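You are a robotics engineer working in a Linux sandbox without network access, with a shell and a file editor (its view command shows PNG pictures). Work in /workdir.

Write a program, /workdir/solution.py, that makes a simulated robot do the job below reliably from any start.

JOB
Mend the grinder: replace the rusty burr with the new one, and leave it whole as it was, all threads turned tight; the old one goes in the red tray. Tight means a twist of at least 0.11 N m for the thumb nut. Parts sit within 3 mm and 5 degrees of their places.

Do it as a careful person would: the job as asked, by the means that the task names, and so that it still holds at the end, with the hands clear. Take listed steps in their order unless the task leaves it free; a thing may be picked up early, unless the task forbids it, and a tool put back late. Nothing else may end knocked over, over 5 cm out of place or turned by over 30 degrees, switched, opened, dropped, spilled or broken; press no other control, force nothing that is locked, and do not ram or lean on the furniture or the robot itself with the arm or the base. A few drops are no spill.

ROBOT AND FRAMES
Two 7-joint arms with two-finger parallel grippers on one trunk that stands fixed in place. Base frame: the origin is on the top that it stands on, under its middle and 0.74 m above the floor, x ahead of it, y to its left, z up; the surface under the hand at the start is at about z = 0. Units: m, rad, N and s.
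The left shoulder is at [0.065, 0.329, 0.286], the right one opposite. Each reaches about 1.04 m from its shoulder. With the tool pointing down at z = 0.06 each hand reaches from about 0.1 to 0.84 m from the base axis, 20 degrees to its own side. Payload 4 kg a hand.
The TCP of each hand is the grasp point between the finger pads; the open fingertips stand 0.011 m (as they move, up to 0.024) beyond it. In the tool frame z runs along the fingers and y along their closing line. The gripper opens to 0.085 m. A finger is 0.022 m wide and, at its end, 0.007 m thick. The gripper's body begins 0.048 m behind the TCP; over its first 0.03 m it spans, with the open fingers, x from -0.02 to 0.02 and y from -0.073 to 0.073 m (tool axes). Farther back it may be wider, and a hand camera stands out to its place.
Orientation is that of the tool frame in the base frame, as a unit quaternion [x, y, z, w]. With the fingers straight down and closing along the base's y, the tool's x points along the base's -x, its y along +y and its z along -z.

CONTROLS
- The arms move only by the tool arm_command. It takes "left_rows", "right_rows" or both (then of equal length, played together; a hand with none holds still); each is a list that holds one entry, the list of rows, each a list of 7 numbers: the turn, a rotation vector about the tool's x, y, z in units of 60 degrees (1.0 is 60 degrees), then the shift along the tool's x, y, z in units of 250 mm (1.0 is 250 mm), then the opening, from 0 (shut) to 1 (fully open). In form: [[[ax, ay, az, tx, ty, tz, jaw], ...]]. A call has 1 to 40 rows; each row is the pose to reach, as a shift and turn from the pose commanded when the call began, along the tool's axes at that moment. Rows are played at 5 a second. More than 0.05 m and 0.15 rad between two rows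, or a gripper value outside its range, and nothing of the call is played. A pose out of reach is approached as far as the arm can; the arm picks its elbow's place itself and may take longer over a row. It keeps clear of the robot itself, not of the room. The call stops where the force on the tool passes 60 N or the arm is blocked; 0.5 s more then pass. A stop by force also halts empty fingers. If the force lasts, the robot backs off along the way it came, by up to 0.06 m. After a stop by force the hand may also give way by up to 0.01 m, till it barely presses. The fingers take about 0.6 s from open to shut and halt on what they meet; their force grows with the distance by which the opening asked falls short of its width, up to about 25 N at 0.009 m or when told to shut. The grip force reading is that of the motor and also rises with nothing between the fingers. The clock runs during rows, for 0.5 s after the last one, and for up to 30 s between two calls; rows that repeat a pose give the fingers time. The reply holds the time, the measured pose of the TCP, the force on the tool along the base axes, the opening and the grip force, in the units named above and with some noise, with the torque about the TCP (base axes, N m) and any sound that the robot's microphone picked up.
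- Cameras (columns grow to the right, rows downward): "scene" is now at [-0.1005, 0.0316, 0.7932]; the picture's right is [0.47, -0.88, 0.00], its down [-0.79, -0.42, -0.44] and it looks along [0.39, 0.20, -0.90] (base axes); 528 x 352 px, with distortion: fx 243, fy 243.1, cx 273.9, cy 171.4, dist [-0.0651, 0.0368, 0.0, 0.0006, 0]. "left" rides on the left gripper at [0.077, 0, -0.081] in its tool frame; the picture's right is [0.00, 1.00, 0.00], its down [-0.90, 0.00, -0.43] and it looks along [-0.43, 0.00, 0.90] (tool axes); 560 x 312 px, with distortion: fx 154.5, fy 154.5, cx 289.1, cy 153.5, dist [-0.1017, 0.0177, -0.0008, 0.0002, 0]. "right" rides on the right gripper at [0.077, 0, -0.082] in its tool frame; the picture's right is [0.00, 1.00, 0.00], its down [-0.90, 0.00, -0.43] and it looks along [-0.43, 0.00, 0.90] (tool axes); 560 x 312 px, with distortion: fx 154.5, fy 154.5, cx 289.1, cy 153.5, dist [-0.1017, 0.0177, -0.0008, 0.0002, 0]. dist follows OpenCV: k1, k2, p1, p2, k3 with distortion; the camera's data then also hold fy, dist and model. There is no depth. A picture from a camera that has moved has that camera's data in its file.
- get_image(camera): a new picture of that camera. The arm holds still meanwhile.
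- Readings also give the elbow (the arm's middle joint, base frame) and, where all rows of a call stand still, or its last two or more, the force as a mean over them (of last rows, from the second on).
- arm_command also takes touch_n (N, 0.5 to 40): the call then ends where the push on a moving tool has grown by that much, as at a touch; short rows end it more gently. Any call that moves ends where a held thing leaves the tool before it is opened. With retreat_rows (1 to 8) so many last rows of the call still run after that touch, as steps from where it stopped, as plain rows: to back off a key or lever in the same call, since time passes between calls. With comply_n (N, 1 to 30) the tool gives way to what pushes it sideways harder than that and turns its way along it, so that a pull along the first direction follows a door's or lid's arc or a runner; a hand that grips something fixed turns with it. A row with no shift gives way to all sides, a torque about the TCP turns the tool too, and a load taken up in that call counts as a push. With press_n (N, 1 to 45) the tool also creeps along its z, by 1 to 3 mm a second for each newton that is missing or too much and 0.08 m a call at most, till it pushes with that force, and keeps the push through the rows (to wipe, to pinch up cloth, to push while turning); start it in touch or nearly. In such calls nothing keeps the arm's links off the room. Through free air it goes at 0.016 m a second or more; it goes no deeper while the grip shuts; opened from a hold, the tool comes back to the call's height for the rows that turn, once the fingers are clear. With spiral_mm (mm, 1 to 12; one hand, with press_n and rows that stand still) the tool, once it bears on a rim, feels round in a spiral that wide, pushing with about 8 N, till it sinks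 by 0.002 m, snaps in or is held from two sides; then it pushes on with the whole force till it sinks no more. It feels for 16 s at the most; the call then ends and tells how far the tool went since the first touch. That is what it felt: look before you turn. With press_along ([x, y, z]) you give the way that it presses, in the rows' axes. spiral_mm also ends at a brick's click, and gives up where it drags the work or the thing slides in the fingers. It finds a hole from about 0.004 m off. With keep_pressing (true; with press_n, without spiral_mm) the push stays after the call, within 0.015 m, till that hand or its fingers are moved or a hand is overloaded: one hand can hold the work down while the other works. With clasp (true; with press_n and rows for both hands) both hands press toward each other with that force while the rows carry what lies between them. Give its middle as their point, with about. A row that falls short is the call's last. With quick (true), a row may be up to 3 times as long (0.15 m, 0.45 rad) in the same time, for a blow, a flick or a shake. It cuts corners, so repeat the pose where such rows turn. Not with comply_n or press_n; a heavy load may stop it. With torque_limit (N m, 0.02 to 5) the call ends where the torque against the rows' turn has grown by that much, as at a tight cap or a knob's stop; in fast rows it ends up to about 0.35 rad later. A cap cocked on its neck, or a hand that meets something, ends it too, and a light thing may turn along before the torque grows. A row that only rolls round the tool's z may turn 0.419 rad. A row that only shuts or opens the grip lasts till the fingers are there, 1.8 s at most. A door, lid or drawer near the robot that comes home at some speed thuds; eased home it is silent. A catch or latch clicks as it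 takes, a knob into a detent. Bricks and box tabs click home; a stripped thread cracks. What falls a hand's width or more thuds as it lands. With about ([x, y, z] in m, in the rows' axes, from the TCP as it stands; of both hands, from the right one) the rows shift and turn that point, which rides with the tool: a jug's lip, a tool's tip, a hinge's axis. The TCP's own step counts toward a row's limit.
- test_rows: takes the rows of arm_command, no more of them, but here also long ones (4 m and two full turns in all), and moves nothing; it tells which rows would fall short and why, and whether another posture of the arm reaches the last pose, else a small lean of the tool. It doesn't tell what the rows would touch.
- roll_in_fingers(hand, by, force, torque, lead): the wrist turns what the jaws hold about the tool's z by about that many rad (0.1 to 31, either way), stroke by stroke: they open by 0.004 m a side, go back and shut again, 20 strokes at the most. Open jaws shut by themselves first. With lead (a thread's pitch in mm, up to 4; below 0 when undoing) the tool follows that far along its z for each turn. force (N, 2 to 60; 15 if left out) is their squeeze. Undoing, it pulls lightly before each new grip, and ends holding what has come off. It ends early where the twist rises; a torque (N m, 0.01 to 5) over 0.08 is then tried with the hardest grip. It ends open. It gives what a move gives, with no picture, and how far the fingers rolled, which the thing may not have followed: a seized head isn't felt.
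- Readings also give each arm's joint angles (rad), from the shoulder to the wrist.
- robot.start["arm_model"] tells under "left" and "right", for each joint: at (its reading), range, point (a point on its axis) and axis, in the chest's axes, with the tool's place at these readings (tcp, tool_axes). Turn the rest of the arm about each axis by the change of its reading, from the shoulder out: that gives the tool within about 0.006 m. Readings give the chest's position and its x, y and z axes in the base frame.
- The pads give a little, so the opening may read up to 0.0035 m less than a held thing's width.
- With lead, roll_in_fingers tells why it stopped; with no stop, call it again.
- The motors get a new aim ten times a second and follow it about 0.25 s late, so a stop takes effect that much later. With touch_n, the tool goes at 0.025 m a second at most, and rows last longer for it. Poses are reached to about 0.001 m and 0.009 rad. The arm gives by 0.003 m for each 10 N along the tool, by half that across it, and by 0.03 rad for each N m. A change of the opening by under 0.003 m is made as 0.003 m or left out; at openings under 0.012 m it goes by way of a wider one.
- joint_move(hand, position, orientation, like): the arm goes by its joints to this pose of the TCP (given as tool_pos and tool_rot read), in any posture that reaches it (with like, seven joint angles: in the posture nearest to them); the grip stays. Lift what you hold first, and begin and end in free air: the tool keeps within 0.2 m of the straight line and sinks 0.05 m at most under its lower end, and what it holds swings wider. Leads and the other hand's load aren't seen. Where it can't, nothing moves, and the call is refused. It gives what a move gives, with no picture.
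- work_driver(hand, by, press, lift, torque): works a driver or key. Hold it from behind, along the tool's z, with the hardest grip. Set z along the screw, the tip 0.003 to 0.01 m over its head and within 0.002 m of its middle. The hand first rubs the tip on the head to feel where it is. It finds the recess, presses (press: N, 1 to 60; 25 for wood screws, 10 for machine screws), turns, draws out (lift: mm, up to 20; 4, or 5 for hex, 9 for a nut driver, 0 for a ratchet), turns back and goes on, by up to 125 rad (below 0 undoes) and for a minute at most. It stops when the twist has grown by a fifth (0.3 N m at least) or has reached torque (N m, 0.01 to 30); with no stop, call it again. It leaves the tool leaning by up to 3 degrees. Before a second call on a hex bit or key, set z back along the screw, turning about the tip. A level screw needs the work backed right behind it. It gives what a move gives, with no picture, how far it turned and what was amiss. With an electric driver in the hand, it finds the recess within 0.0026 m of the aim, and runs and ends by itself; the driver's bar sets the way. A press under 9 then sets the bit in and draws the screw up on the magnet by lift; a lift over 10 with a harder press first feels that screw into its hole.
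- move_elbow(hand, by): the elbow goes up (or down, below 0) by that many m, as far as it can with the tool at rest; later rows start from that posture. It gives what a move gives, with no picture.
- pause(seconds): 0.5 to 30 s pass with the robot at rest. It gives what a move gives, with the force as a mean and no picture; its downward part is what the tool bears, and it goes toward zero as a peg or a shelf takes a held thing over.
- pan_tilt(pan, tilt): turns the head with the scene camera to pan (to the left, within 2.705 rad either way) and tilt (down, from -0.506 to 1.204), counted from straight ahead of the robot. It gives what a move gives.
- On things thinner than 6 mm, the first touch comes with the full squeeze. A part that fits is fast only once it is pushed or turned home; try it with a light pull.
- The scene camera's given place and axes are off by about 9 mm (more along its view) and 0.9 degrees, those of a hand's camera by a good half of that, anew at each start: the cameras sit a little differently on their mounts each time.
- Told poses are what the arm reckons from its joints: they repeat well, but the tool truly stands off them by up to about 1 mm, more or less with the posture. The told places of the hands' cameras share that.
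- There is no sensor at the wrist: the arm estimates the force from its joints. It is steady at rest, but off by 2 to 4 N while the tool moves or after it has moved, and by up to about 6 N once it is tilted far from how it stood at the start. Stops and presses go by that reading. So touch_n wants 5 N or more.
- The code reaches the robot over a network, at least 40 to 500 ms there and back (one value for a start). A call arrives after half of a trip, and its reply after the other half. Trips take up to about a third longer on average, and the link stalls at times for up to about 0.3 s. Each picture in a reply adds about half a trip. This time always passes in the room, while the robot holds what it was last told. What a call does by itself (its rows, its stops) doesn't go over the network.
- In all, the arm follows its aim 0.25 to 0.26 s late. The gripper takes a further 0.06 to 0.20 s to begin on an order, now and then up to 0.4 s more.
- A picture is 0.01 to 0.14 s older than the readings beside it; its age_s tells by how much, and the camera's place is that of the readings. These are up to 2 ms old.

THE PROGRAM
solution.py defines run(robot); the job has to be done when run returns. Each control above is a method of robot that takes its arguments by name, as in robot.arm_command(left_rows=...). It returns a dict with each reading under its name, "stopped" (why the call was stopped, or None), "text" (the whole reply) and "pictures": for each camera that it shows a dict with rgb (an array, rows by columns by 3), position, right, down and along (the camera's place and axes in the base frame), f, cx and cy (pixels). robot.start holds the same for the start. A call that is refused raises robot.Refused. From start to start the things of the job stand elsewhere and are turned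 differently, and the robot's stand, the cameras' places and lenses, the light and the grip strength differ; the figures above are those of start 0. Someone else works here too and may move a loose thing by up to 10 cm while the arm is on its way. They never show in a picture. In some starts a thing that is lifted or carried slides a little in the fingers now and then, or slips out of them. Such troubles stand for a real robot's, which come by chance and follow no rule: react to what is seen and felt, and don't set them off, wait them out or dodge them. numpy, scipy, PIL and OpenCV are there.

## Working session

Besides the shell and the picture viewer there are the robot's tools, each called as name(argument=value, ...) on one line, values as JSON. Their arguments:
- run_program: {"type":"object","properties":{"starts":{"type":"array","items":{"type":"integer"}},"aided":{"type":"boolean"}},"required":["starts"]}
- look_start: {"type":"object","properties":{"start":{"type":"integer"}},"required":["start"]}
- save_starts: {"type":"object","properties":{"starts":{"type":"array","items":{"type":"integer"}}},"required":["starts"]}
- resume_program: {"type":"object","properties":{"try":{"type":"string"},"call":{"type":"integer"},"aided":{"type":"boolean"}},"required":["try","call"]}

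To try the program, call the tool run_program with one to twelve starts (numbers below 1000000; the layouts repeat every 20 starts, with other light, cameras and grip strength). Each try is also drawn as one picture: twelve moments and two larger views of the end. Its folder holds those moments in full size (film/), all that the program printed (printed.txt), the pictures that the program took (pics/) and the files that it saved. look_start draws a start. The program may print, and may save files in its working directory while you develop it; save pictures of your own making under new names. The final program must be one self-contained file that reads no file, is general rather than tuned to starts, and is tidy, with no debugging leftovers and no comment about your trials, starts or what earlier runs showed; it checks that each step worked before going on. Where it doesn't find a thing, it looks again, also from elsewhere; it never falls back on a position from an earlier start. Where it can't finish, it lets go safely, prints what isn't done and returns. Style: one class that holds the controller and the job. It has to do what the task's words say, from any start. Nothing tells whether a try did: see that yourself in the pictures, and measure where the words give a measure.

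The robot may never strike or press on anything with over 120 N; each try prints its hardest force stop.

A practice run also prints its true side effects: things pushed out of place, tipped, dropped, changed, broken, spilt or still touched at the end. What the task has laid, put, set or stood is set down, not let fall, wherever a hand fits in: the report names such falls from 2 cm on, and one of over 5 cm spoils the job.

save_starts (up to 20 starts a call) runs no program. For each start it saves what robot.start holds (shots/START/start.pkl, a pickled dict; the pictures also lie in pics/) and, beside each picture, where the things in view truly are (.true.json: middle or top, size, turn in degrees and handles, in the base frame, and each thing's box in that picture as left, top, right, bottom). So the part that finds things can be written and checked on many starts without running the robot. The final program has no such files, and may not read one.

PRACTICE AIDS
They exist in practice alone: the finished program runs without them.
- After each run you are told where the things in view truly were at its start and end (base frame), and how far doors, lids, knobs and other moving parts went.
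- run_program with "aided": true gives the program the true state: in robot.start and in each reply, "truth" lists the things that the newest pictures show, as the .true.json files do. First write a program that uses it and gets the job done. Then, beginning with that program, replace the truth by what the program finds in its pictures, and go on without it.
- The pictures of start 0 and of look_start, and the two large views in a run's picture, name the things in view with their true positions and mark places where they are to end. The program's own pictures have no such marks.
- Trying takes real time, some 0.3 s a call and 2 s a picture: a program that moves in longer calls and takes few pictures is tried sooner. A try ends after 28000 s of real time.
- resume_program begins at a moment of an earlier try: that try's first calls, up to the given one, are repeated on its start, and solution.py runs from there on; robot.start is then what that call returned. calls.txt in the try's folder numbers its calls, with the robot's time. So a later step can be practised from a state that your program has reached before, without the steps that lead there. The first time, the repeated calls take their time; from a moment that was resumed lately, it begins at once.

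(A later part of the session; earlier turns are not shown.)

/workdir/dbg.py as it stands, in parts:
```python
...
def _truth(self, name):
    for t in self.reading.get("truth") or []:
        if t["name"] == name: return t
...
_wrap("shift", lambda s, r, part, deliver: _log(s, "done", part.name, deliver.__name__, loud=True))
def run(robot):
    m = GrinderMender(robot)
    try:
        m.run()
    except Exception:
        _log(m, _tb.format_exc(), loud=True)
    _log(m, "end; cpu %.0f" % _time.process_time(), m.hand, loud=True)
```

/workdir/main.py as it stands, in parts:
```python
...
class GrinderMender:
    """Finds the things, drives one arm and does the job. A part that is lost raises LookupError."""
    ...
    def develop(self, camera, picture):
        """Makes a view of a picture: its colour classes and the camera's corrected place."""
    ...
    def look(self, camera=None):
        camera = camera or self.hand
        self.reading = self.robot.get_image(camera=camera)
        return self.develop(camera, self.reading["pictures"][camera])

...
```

```bash
cd /workdir; python - <<'EOF'
s=open('main.py').read()
s=s.replace('''        self.reading = self.robot.get_image(camera=camera)
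        return self.develop(camera, self.reading["pictures"][camera])''','''        return self.develop(camera, self.robot.get_image(camera=camera)["pictures"][camera])''')
open('main.py','w').write(s)
s=open('dbg.py').read()
s=s.replace('''for t in self.reading.get("truth") or []:''','''for t in _LAST[0].get("truth") or []:''')
s=s.replace('''def run(robot):
    m = GrinderMender(robot)''','''_LAST = [{}]
class _Proxy:
    def __init__(self, robot): self._r = robot
    def __getattr__(self, k): return getattr(self._r, k)
    def get_image(self, **k):
        _LAST[0] = self._r.get_image(**k)
        return _LAST[0]
def run(robot):
    m = GrinderMender(_Proxy(robot))''')
open('dbg.py','w').write(s)
EOF
cat main.py dbg.py > solution.py; cat runs/018_start2/log.txt | head -30
```

```text
   0.0   < search ([ 0.252 -0.024  0.   ], 0.7782)
   0.0   < search ([0.324 0.312 0.   ], 0.9968)
   0.0   < search ([ 0.324 -0.252  0.   ], 0.9870)
   0.0   < search ([ 0.308 -0.084  0.   ], 0.2814)
   0.0   < search ([0.332 0.308 0.   ], 0.8213)
   0.0   < search ([ 0.328 -0.264  0.   ], 0.9354)
   0.0   < search ([ 0.248 -0.02   0.   ], 0.8762)
   0.0   < search ([0.344 0.332 0.   ], 0.9839)
   0.0   < search ([ 0.332 -0.264  0.   ], 0.9968)
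   0.0   < choose_hand {'left': np.float64(2.653214890112479), 'right': np.float64(2.108667487544362)}
   0.0     @ [ 0.4858 -0.2437  0.3243  6.2832  0.    ] NO F [0. 0. 0.] gap 0.0851 j3 -1.14   
   0.0 > stow (left) 
   4.8 > calibrate () 
   4.8 > swing_to ([ 0.2081 -0.0859  0.327   4.1678  0.    ]) 
   5.8     @ [ 0.4856 -0.2436  0.3499  6.2832  0.    ] ok F [-2.2 -0.3  0.6] gap 0.0851 j3 -1.15   
  13.9     @ [ 0.2077 -0.0859  0.3504  4.1678  0.    ] ok F [-1.9 -1.2  1.1] gap 0.0851 j3 -0.07   
   0.0 Traceback (most recent call last):
  File "solution.py", line 1117, in run
    m.run()
    ~~~~~^^
  File "solution.py", line 1041, in run
    steps[0][1](*steps[0][2])
    ~~~~~~~~~~~^^^^^^^^^^^^^^
  File "solution.py", line 1011, in prepare
    self.calibrate()
    ~~~~~~~~~~~~~~^^
  File "solution.py", line 1076, in g
    r = f(self, *a, **k)
  File "solution.py", line 731, in calibrate
    view = self.look()
```

run_program(starts=[2,10,1,3], aided=true)

```text
start 2: the program ran to its end; ended at 620 s after 288 calls; force stops 0; side effects: none; picture: runs/019_start2/film.png
truly, at the start (base frame, m): coffee grinder middle [0.249, -0.029, 0.079], turned -113.0 degrees; grounds drawer middle [0.23, -0.021, 0.031], turned -113.0 degrees; new burr middle [0.325, -0.266, 0.022], turned -6.0 degrees; mill hopper middle [0.249, -0.029, 0.097], turned -113.0 degrees; hopper cover middle [0.249, -0.029, 0.125], turned -113.0 degrees; mill crank middle [0.232, -0.068, 0.153], turned -113.0 degrees; thumb nut middle [0.249, -0.029, 0.157], turned -113.0 degrees; scrap tray top [0.33, 0.306, 0.004], turned -112.0 degrees; mill leaflet middle [0.581, 0.087, 0.133], turned -91.0 degrees; spares tray middle [0.325, -0.266, 0.006], turned -96.0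 degrees; red tray middle [0.33, 0.306, 0.013], turned -112.0 degrees
truly, at the end (base frame, m): coffee grinder middle [0.249, -0.031, 0.079], turned -115.0 degrees; grounds drawer middle [0.231, -0.022, 0.031], turned -115.0 degrees; new burr middle [0.249, -0.031, 0.08], turned -11.0 degrees; mill hopper middle [0.249, -0.031, 0.097], turned -114.0 degrees; hopper cover middle [0.249, -0.031, 0.124], turned -113.0 degrees; mill crank middle [0.231, -0.069, 0.153], turned -116.0 degrees; thumb nut middle [0.249, -0.031, 0.157], turned -50.0 degrees; rusty burr middle [0.328, 0.318, 0.022], turned -115.0 degrees; scrap tray top [0.33, 0.306, 0.004], turned -112.0 degrees; spares tray middle [0.325, -0.266, 0.006], turned -96.0 degrees; mill leaflet middle [0.581, 0.087, 0.133], turned -91.0 degrees
 175.1 done thumb nut lay_aside
 199.7 done crank lay_aside
 226.3 done cover lay_aside
 261.0 done hopper lay_aside
 289.3 done ring burr lay_aside
 317.9 done rusty burr scrap
 352.4 done new burr build_in
 383.1 done ring burr build_in
 413.8 done hopper build_in
 442.5 done cover build_in
 470.3 done crank build_in
 617.7 done thumb nut screw_on
The grinder is mended.
 620.1 end; cpu 20 right

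start 10: the program ran to its end; ended at 658 s after 286 calls; force stops 0; side effects: none; picture: runs/019_start10/film.png
truly, at the start (base frame, m): coffee grinder middle [0.348, -0.088, 0.079], turned -114.0 degrees; grounds drawer middle [0.329, -0.08, 0.031], turned -114.0 degrees; new burr middle [0.309, -0.305, 0.022], turned 23.0 degrees; mill hopper middle [0.348, -0.088, 0.097], turned -114.0 degrees; hopper cover middle [0.348, -0.088, 0.125], turned -114.0 degrees; mill crank middle [0.331, -0.127, 0.153], turned -114.0 degrees; thumb nut middle [0.348, -0.088, 0.157], turned -114.0 degrees; scrap tray top [0.326, 0.28, 0.004], turned -78.0 degrees; mill leaflet middle [0.608, -0.021, 0.133], turned -82.0 degrees; spares tray middle [0.309, -0.305, 0.006], turned -67.0 degrees; red tray middle [0.326, 0.28, 0.013], turned -78.0 degrees
truly, at the end (base frame, m): coffee grinder middle [0.349, -0.086, 0.079], turned -117.0 degrees; grounds drawer middle [0.331, -0.077, 0.031], turned -117.0 degrees; mill hopper middle [0.349, -0.086, 0.097], turned -98.0 degrees; hopper cover middle [0.35, -0.086, 0.124], turned -116.0 degrees; mill crank middle [0.33, -0.123, 0.153], turned -118.0 degrees; thumb nut middle [0.349, -0.086, 0.157], turned -37.0 degrees; rusty burr middle [0.33, 0.293, 0.022], turned 67.0 degrees; scrap tray top [0.326, 0.28, 0.004], turned -78.0 degrees; mill leaflet middle [0.608, -0.021, 0.133], turned -82.0 degrees; spares tray middle [0.309, -0.305, 0.006], turned -67.0 degrees
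 179.3 done thumb nut lay_aside
 203.7 done crank lay_aside
 229.7 done cover lay_aside
 258.1 done hopper lay_aside
 287.9 done ring burr lay_aside
 322.1 done rusty burr scrap
 361.6 done new burr build_in
 394.2 done ring burr build_in
 426.4 done hopper build_in
 456.5 done cover build_in
 485.6 done crank build_in
 655.3 done thumb nut screw_on
The grinder is mended.
 658.2 end; cpu 19 left

start 1: the program ran to its end; ended at 588 s after 281 calls; force stops 0; side effects: none; picture: runs/019_start1/film.png
truly, at the start (base frame, m): coffee grinder middle [0.555, 0.092, 0.079], turned -160.0 degrees; grounds drawer middle [0.548, 0.111, 0.031], turned -160.0 degrees; new burr middle [0.225, 0.065, 0.022], turned -58.0 degrees; mill hopper middle [0.555, 0.092, 0.097], turned -160.0 degrees; hopper cover middle [0.555, 0.092, 0.125], turned -160.0 degrees; mill crank middle [0.515, 0.077, 0.153], turned -160.0 degrees; thumb nut middle [0.555, 0.092, 0.157], turned -160.0 degrees; scrap tray top [0.806, 0.065, 0.004], turned -153.0 degrees; mill leaflet middle [0.565, -0.266, 0.133], turned -162.0 degrees; spares tray middle [0.225, 0.065, 0.006], turned -148.0 degrees
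truly, at the end (base frame, m): coffee grinder middle [0.557, 0.093, 0.079], turned -161.0 degrees; grounds drawer middle [0.55, 0.112, 0.031], turned -161.0 degrees; mill hopper middle [0.557, 0.092, 0.097], turned -161.0 degrees; hopper cover middle [0.556, 0.093, 0.124], turned -162.0 degrees; mill crank middle [0.516, 0.08, 0.153], turned -162.0 degrees; thumb nut middle [0.557, 0.093, 0.157], turned -92.0 degrees; rusty burr middle [0.808, 0.055, 0.022], turned -119.0 degrees; scrap tray top [0.806, 0.065, 0.004], turned -153.0 degrees; red tray middle [0.806, 0.065, 0.013], turned -153.0 degrees; mill leaflet middle [0.565, -0.266, 0.133], turned -162.0 degrees; spares tray middle [0.225, 0.065, 0.006], turned -148.0 degrees
 162.8 done thumb nut lay_aside
 184.8 done crank lay_aside
 207.3 done cover lay_aside
 233.8 done hopper lay_aside
 261.6 done ring burr lay_aside
 289.8 done rusty burr scrap
 328.1 done new burr build_in
 356.4 done ring burr build_in
 382.2 done hopper build_in
 407.9 done cover build_in
 432.7 done crank build_in
 585.2 done thumb nut screw_on
The grinder is mended.
 587.6 end; cpu 20 left

start 3: the program ran to its end; ended at 653 s after 298 calls; force stops 0; side effects: none; picture: runs/019_start3/film.png
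truly, at the start (base frame, m): coffee grinder middle [0.439, 0.01, 0.079], turned 39.0 degrees; new burr middle [0.755, -0.105, 0.022], turned 116.0 degrees; mill hopper middle [0.439, 0.01, 0.097], turned 39.0 degrees; hopper cover middle [0.439, 0.01, 0.125], turned 39.0 degrees; mill crank middle [0.472, 0.037, 0.153], turned 39.0 degrees; thumb nut middle [0.439, 0.01, 0.157], turned 39.0 degrees; scrap tray top [0.15, 0.006, 0.004], turned -17.0 degrees; mill leaflet middle [0.471, 0.292, 0.133], turned -11.0 degrees; red tray middle [0.15, 0.006, 0.013], turned -17.0 degrees
truly, at the end (base frame, m): coffee grinder middle [0.439, 0.009, 0.079], turned 39.0 degrees; mill hopper middle [0.439, 0.009, 0.097], turned 29.0 degrees; hopper cover middle [0.439, 0.01, 0.124], turned 39.0 degrees; mill crank middle [0.472, 0.036, 0.153], turned 38.0 degrees; thumb nut middle [0.439, 0.009, 0.157], turned 87.0 degrees; rusty burr middle [0.143, 0.014, 0.022], turned -160.0 degrees; scrap tray top [0.15, 0.006, 0.004], turned -17.0 degrees; mill leaflet middle [0.471, 0.292, 0.133], turned -11.0 degrees; red tray middle [0.15, 0.006, 0.013], turned -17.0 degrees; spares tray middle [0.755, -0.105, 0.006], turned 26.0 degrees
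 172.8 done thumb nut lay_aside
 198.5 done crank lay_aside
 224.2 done cover lay_aside
 252.1 done hopper lay_aside
 284.8 done ring burr lay_aside
 322.7 done rusty burr scrap
 360.2 done new burr build_in
 396.8 done ring burr build_in
 425.1 done hopper build_in
 453.7 done cover build_in
 480.9 done crank build_in
 650.0 done thumb nut screw_on
The grinder is mended.
 652.5 end; cpu 21 right
```

```bash
cd /workdir; for s in 2 10 1 3; do echo == $s; grep -E "MILL|PART|INHAND|mount|solve_mount|shows_on|feel_for" runs/019_start$s/log.txt | cut -c1-150; done | head -150
```

```text
== 2
  40.7   < solve_mount ([-0.0005  0.0015  0.0017  0.0084 -0.0008  0.0019], [ 0.2488 -0.0294 -0.3901], 0.2032)
  40.7   MILL [ 0.2488 -0.0294  4.3223] err mm [-0.2 -0.4] deg 0.7
  40.7 mount [-0.0005  0.0015  0.0017  0.0084 -0.0008  0.0019]
  43.4   MILL [ 0.2483 -0.0294  4.3221] err mm [-0.7 -0.4] deg 0.6
 166.3   INHAND thumb nut ahead 0.6 aside 0.3 foot 0.3 tilt 0 gap 0.0259 
 180.3   MILL [ 0.2488 -0.0295  4.3116] err mm [-0.2 -0.5] deg 0.0
 191.6   INHAND crank ahead 0.8 aside 0.2 foot -10.8 tilt 8 gap 0.0233 yawerr -0.2
 204.0   MILL [ 0.2489 -0.0292  4.3129] err mm [-0.1 -0.2] deg 0.1
 217.7   INHAND cover ahead 0.9 aside -0.4 foot -0.8 tilt 0 gap 0.0237 
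 231.3   MILL [ 0.2487 -0.0292  4.3119] err mm [-0.3 -0.2] deg 0.1
 252.1   INHAND hopper ahead -0.4 aside 1.2 foot -2.5 tilt 2 gap 0.0037 
 263.5   MILL [ 0.2495 -0.0294  4.3115] err mm [ 0.5 -0.4] deg 0.0
 280.4   INHAND ring burr ahead -0.7 aside 0.0 foot 0.3 tilt 0 gap 0.0507 
 292.8   MILL [ 0.2492 -0.0294  4.3112] err mm [ 0.2 -0.4] deg 0.0
 309.0   INHAND rusty burr ahead -0.2 aside 0.0 foot 0.2 tilt 0 gap 0.0181 
 325.8   PART new burr [ 0.3258 -0.2664 -0.    ] err mm [ 0.8 -0.4] tilt 0 deg 6.0
 336.6   INHAND new burr ahead -0.6 aside -0.1 foot -0.4 tilt 0 gap 0.0178 
 336.6   MILL [ 0.2494 -0.0293  4.3088] err mm [ 0.4 -0.3] deg -0.1
 352.4   MILL [ 0.2495 -0.0293  4.3119] err mm [ 0.5 -0.3] deg 0.1
 352.4   < shows_on_mill True
 357.2   PART ring burr [0.0791 0.1695 6.2678] err mm [ 0.1 -0.5] tilt 0 deg 48.1
 369.0   INHAND ring burr ahead -1.0 aside -0.4 foot -1.3 tilt 0 gap 0.0507 
 369.0   MILL [ 0.2494 -0.0294  4.311 ] err mm [ 0.4 -0.4] deg 0.0
 383.1   MILL [ 0.2495 -0.0293  4.3104] err mm [ 0.5 -0.3] deg -0.0
 383.1   < shows_on_mill True
 387.8   PART hopper [0.3802 0.0704 5.6393] err mm [ 0.2 -0.6] tilt 0 deg -8.9
 399.9   INHAND hopper ahead -0.6 aside 0.7 foot -2.8 tilt 1 gap 0.0037 
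 399.9   MILL [ 0.2488 -0.0293  4.3116] err mm [-0.2 -0.3] deg 0.0
 413.8   MILL [ 0.2488 -0.0296  4.3116] err mm [-0.2 -0.6] deg 0.0
 413.8   < shows_on_mill True
 418.1   PART cover [ 0.5003 -0.3305  3.1518] err mm [ 0.3 -0.5] tilt 0 deg -9.4
 429.8   INHAND cover ahead 0.4 aside 0.4 foot -0.9 tilt 0 gap 0.0237 
 429.8   MILL [ 0.2489 -0.0294  4.3126] err mm [-0.1 -0.4] deg 0.1
 442.5   MILL [ 0.2489 -0.0293  4.3124] err mm [-0.1 -0.3] deg 0.1
 442.5   < shows_on_mill True
 446.0   PART crank [0.2121 0.2107 4.4385] err mm [ 0.6 -1.2] tilt 0 deg 0.3
 457.8   INHAND crank ahead -1.0 aside -0.4 foot -1.1 tilt 0 gap 0.0233 yawerr -0.1
 457.8   MILL [ 0.2488 -0.0293  4.3117] err mm [-0.2 -0.3] deg 0.0
 470.3   MILL [ 0.2489 -0.0294  4.3112] err mm [-0.1 -0.4] deg 0.0
 470.3   < shows_on_mill True
 475.1   PART thumb nut [0.3599 0.1497 2.5543] err mm [-0.1 -0.3] tilt 0 deg 13.3
 486.6   INHAND thumb nut ahead -0.3 aside -0.1 foot -0.8 tilt 0 gap 0.0266 
 486.6   MILL [ 0.2488 -0.0296  4.3118] err mm [-0.2 -0.6] deg 0.0
 587.9     @ [ 0.2495 -0.0307  0.1749  3.3099 -0.0015] NO F [-0.1 -0.7  1.8] gap 0.0259 j3 0.87 goal [ 0.2485 -0.0297  0.175   1.6521  0.    ] stopped
== 10
  37.2   < solve_mount ([ 0.0001  0.0024 -0.0039  0.0001  0.0039 -0.0102], [ 0.3478 -0.087  -0.4176], 0.2064)
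  37.2   MILL [ 0.3478 -0.087   4.2948] err mm [-0.2  1. ] deg 0.1
  37.2 mount [ 0.0001  0.0024 -0.0039  0.0001  0.0039 -0.0102]
  40.6   MILL [ 0.3477 -0.0872  4.294 ] err mm [-0.3  0.8] deg 0.0
 170.1   INHAND thumb nut ahead 0.7 aside 0.5 foot -0.6 tilt 1 gap 0.0264 
 183.5   MILL [ 0.3472 -0.087   4.2947] err mm [-0.8  1. ] deg 0.1
 195.5   INHAND crank ahead -3.3 aside 0.4 foot -11.9 tilt 8 gap 0.0232 yawerr 0.5
 206.3   MILL [ 0.3474 -0.087   4.2948] err mm [-0.6  1. ] deg 0.1
 220.3   INHAND cover ahead -0.8 aside 0.4 foot 0.4 tilt 0 gap 0.0240 
 232.7   MILL [ 0.3476 -0.087   4.2939] err mm [-0.4  1. ] deg 0.0
 248.7   INHAND hopper ahead -0.1 aside 2.1 foot -12.5 tilt 4 gap 0.0032 
 261.2   MILL [ 0.3476 -0.0866  4.294 ] err mm [-0.4  1.4] deg 0.0
 278.7   INHAND ring burr ahead 1.0 aside 1.1 foot -5.8 tilt 3 gap 0.0499 
 291.7   MILL [ 0.3474 -0.0865  4.2913] err mm [-0.6  1.5] deg -0.1
 312.9   INHAND rusty burr ahead -0.5 aside -0.1 foot -0.8 tilt 1 gap 0.0176 
 329.6   PART new burr [ 0.3102 -0.3038 -0.    ] err mm [1.2 1.2] tilt 0 deg -23.0
 345.0   INHAND new burr ahead -1.2 aside -0.3 foot -0.2 tilt 0 gap 0.0176 
 345.0   MILL [ 0.3476 -0.0867  4.2938] err mm [-0.4  1.3] deg 0.0
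 361.6   MILL [ 0.3476 -0.0867  4.2932] err mm [-0.4  1.3] deg -0.0
 361.6   < shows_on_mill True
 366.5   PART ring burr [ 0.4604 -0.3702  2.0856] err mm [0.4 0.8] tilt 0 deg -168.5
 379.2   INHAND ring burr ahead -0.6 aside -0.1 foot -0.8 tilt 0 gap 0.0509 
 379.2   MILL [ 0.3478 -0.0869  4.294 ] err mm [-0.2  1.1] deg 0.0
 394.2   MILL [ 0.3478 -0.087   4.2915] err mm [-0.2  1. ] deg -0.1
 394.2   < shows_on_mill True
 398.7   PART hopper [ 0.1992 -0.1693  2.2391] err mm [0.2 0.7] tilt 0 deg -123.7
 411.5   INHAND hopper ahead -0.5 aside 0.6 foot -1.7 tilt 1 gap 0.0040 
 411.5   MILL [ 0.3471 -0.087   4.2941] err mm [-0.9  1. ] deg 0.0
 426.4   MILL [ 0.3475 -0.0869  4.2937] err mm [-0.5  1.1] deg 0.0
 426.4   < shows_on_mill True
 430.7   PART cover [0.2797 0.11   3.142 ] err mm [-0.3  1. ] tilt 0 deg -122.0
 442.2   INHAND cover ahead -0.4 aside 0.6 foot 0.8 tilt 0 gap 0.0240 
 442.2   MILL [ 0.3475 -0.0873  4.2934] err mm [-0.5  0.7] deg -0.0
 456.5   MILL [ 0.3476 -0.087   4.2947] err mm [-0.4  1. ] deg 0.1
 456.5   < shows_on_mill True
 460.6   PART crank [ 0.1662 -0.0088 -1.7199] err mm [-0.1  0.2] tilt 0 deg -0.5
 473.0   INHAND crank ahead -0.9 aside -0.7 foot -0.7 tilt 0 gap 0.0232 yawerr 0.9
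 473.0   MILL [ 0.3474 -0.0868  4.2941] err mm [-0.6  1.2] deg 0.0
 485.6   MILL [ 0.3473 -0.0871  4.295 ] err mm [-0.7  0.9] deg 0.1
 485.6   < shows_on_mill True
 491.0   PART thumb nut [0.3593 0.1112 2.8959] err mm [0.3 1.2] tilt 0 deg -106.1
 502.1   INHAND thumb nut ahead -1.5 aside -0.2 foot -0.9 tilt 0 gap 0.0259 
 502.1   MILL [ 0.3474 -0.087   4.2937] err mm [-0.6  1. ] deg 0.0
 601.9     @ [ 0.3479 -0.0862  0.1758  2.31   -0.0043] NO F [-1.1 -0.3 -0.3] gap 0.0264 j3 -0.30 goal [ 0.3479 -0.0877  0.1754 -0.3333  0.    ] stoppe
 624.4     @ [ 0.3491 -0.0855  0.1748 -0.2083 -0.0012] NO F [ 1.1  0.4 -0.6] gap 0.0259 j3 -1.19 goal [ 0.3479 -0.0862  0.1751 -0.3333  0.    ] stoppe
== 1
  32.8   < solve_mount ([ 0.0026  0.0037  0.0096  0.0061 -0.0043  0.013 ], [0.5565 0.0916 0.3628], 0.2521)
  32.8   MILL [0.5565 0.0916 3.5043] err mm [ 1.5 -0.4] deg 0.8
  32.8 mount [ 0.0026  0.0037  0.0096  0.0061 -0.0043  0.013 ]
  35.6   MILL [0.5566 0.0916 3.5039] err mm [ 1.6 -0.4] deg 0.8
 154.6   INHAND thumb nut ahead 0.4 aside 0.2 foot -0.4 tilt 0 gap 0.0267 
 167.7   MILL [0.5567 0.091  3.5078] err mm [ 1.7 -1. ] deg 1.0
 178.1   INHAND crank ahead 2.0 aside -1.5 foot -11.6 tilt 8 gap 0.0232 yawerr -0.8
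 187.6   MILL [0.5569 0.0915 3.5067] err mm [ 1.9 -0.5] deg 0.9
 199.4   INHAND cover ahead 0.3 aside 1.1 foot 0.1 tilt 0 gap 0.0232 
 210.6   MILL [0.5567 0.0914 3.5074] err mm [ 1.7 -0.6] deg 1.0
 225.6   INHAND hopper ahead 1.2 aside -0.1 foot -0.7 tilt 0 gap 0.0043 
 236.8   MILL [0.5565 0.0917 3.5089] err mm [ 1.5 -0.3] deg 1.0
 253.9   INHAND ring burr ahead 1.1 aside 0.7 foot -1.5 tilt 1 gap 0.0508 
 265.2   MILL [0.5567 0.0916 3.511 ] err mm [ 1.7 -0.4] deg 1.2
 280.6   INHAND rusty burr ahead 1.5 aside 1.0 foot -0.8 tilt 1 gap 0.0176 
 299.1   PART new burr [0.2258 0.064  0.    ] err mm [ 0.8 -1. ] tilt 0 deg 58.0
 312.1   INHAND new burr ahead 2.2 aside 0.2 foot -0.4 tilt 1 gap 0.0181 
 312.1   MILL [0.5562 0.0897 3.5075] err mm [ 1.2 -2.3] deg 1.0
 328.1   MILL [0.5563 0.0914 3.5083] err mm [ 1.3 -0.6] deg 1.0
 328.1   < shows_on_mill True
 332.6   PART ring burr [0.8005 0.249  3.4306] err mm [1.5 0. ] tilt 0 deg -92.4
 344.8   INHAND ring burr ahead -0.4 aside 1.3 foot -1.6 tilt 1 gap 0.0508 
 344.8   MILL [0.557  0.091  3.5073] err mm [ 2. -1.] deg 1.0
 356.4   MILL [0.5564 0.0919 3.5058] err mm [ 1.4 -0.1] deg 0.9
 356.4   < shows_on_mill True
 360.5   PART hopper [ 0.4595 -0.0502  2.7729] err mm [ 1.5 -1.2] tilt 0 deg -46.1
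 370.6   INHAND hopper ahead 1.1 aside 0.9 foot -1.1 tilt 1 gap 0.0043 
 370.6   MILL [0.5565 0.0917 3.507 ] err mm [ 1.5 -0.3] deg 0.9
 382.2   MILL [0.5569 0.0917 3.5047] err mm [ 1.9 -0.3] deg 0.8
 382.2   < shows_on_mill True
 386.9   PART cover [0.6614 0.2702 2.6379] err mm [1.4 0.2] tilt 0 deg -45.9
 396.7   INHAND cover ahead 1.2 aside 0.9 foot -0.3 tilt 0 gap 0.0232 
 396.7   MILL [0.5566 0.0913 3.5085] err mm [ 1.6 -0.7] deg 1.0
 407.9   MILL [0.5566 0.0914 3.5071] err mm [ 1.6 -0.6] deg 0.9
 407.9   < shows_on_mill True
 411.4   PART crank [0.4547 0.2721 3.7184] err mm [ 1. -1.] tilt 0 deg 1.0
 422.2   INHAND crank ahead 0.2 aside -1.6 foot 0.1 tilt 0 gap 0.0232 yawerr -1.9
 422.2   MILL [0.5563 0.0911 3.5073] err mm [ 1.3 -0.9] deg 1.0
 432.7   MILL [0.5563 0.0908 3.5074] err mm [ 1.3 -1.2] deg 1.0
 432.7   < shows_on_mill True
 437.5   PART thumb nut [ 0.3801 -0.0101  2.315 ] err mm [ 1.1 -1.1] tilt 0 deg -33.4
 447.0   INHAND thumb nut ahead 0.6 aside 0.0 foot -0.7 tilt 1 gap 0.0267 
 447.0   MILL [0.5568 0.0915 3.5066] err mm [ 1.8 -0.5] deg 0.9
 556.0     @ [ 0.5573  0.0931  0.1744  1.3214 -0.0016] NO F [-0.6  1.3  0.7] gap 0.0260 j3 -0.50 goal [0.558  0.0931 0.1745 0.1868 0.    ] stopped in 
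== 3
  34.9   < solve_mount ([-0.0008  0.0009  0.0023  0.0058 -0.0055 -0.006 ], [0.4391 0.0098 0.6861], 0.1850)
  34.9   MILL [0.4391 0.0098 0.6861] err mm [ 0.1 -0.2] deg 0.3
  34.9 mount [-0.0008  0.0009  0.0023  0.0058 -0.0055 -0.006 ]
  37.8   MILL [0.4394 0.0098 0.6857] err mm [ 0.4 -0.2] deg 0.3
 164.3   INHAND thumb nut ahead 0.1 aside -0.3 foot -0.4 tilt 0 gap 0.0268 
 175.5   MILL [0.4394 0.0105 0.6901] err mm [0.4 0.5] deg -0.5
 191.3   INHAND crank ahead -1.6 aside -0.4 foot -12.4 tilt 8 gap 0.0232 yawerr 0.5
 201.3   MILL [0.4393 0.0096 0.6875] err mm [ 0.3 -0.4] deg -0.6
 216.0   INHAND cover ahead 0.3 aside 0.3 foot -0.4 tilt 0 gap 0.0239 
 227.4   MILL [0.439  0.0096 0.6859] err mm [-0.  -0.4] deg -0.7
 243.2   INHAND hopper ahead 0.2 aside 1.0 foot -1.5 tilt 1 gap 0.0043 
 254.5   MILL [0.4391 0.0097 0.689 ] err mm [ 0.1 -0.3] deg -0.5
 275.7   INHAND ring burr ahead -0.7 aside -0.5 foot -0.4 tilt 0 gap 0.0508 
```

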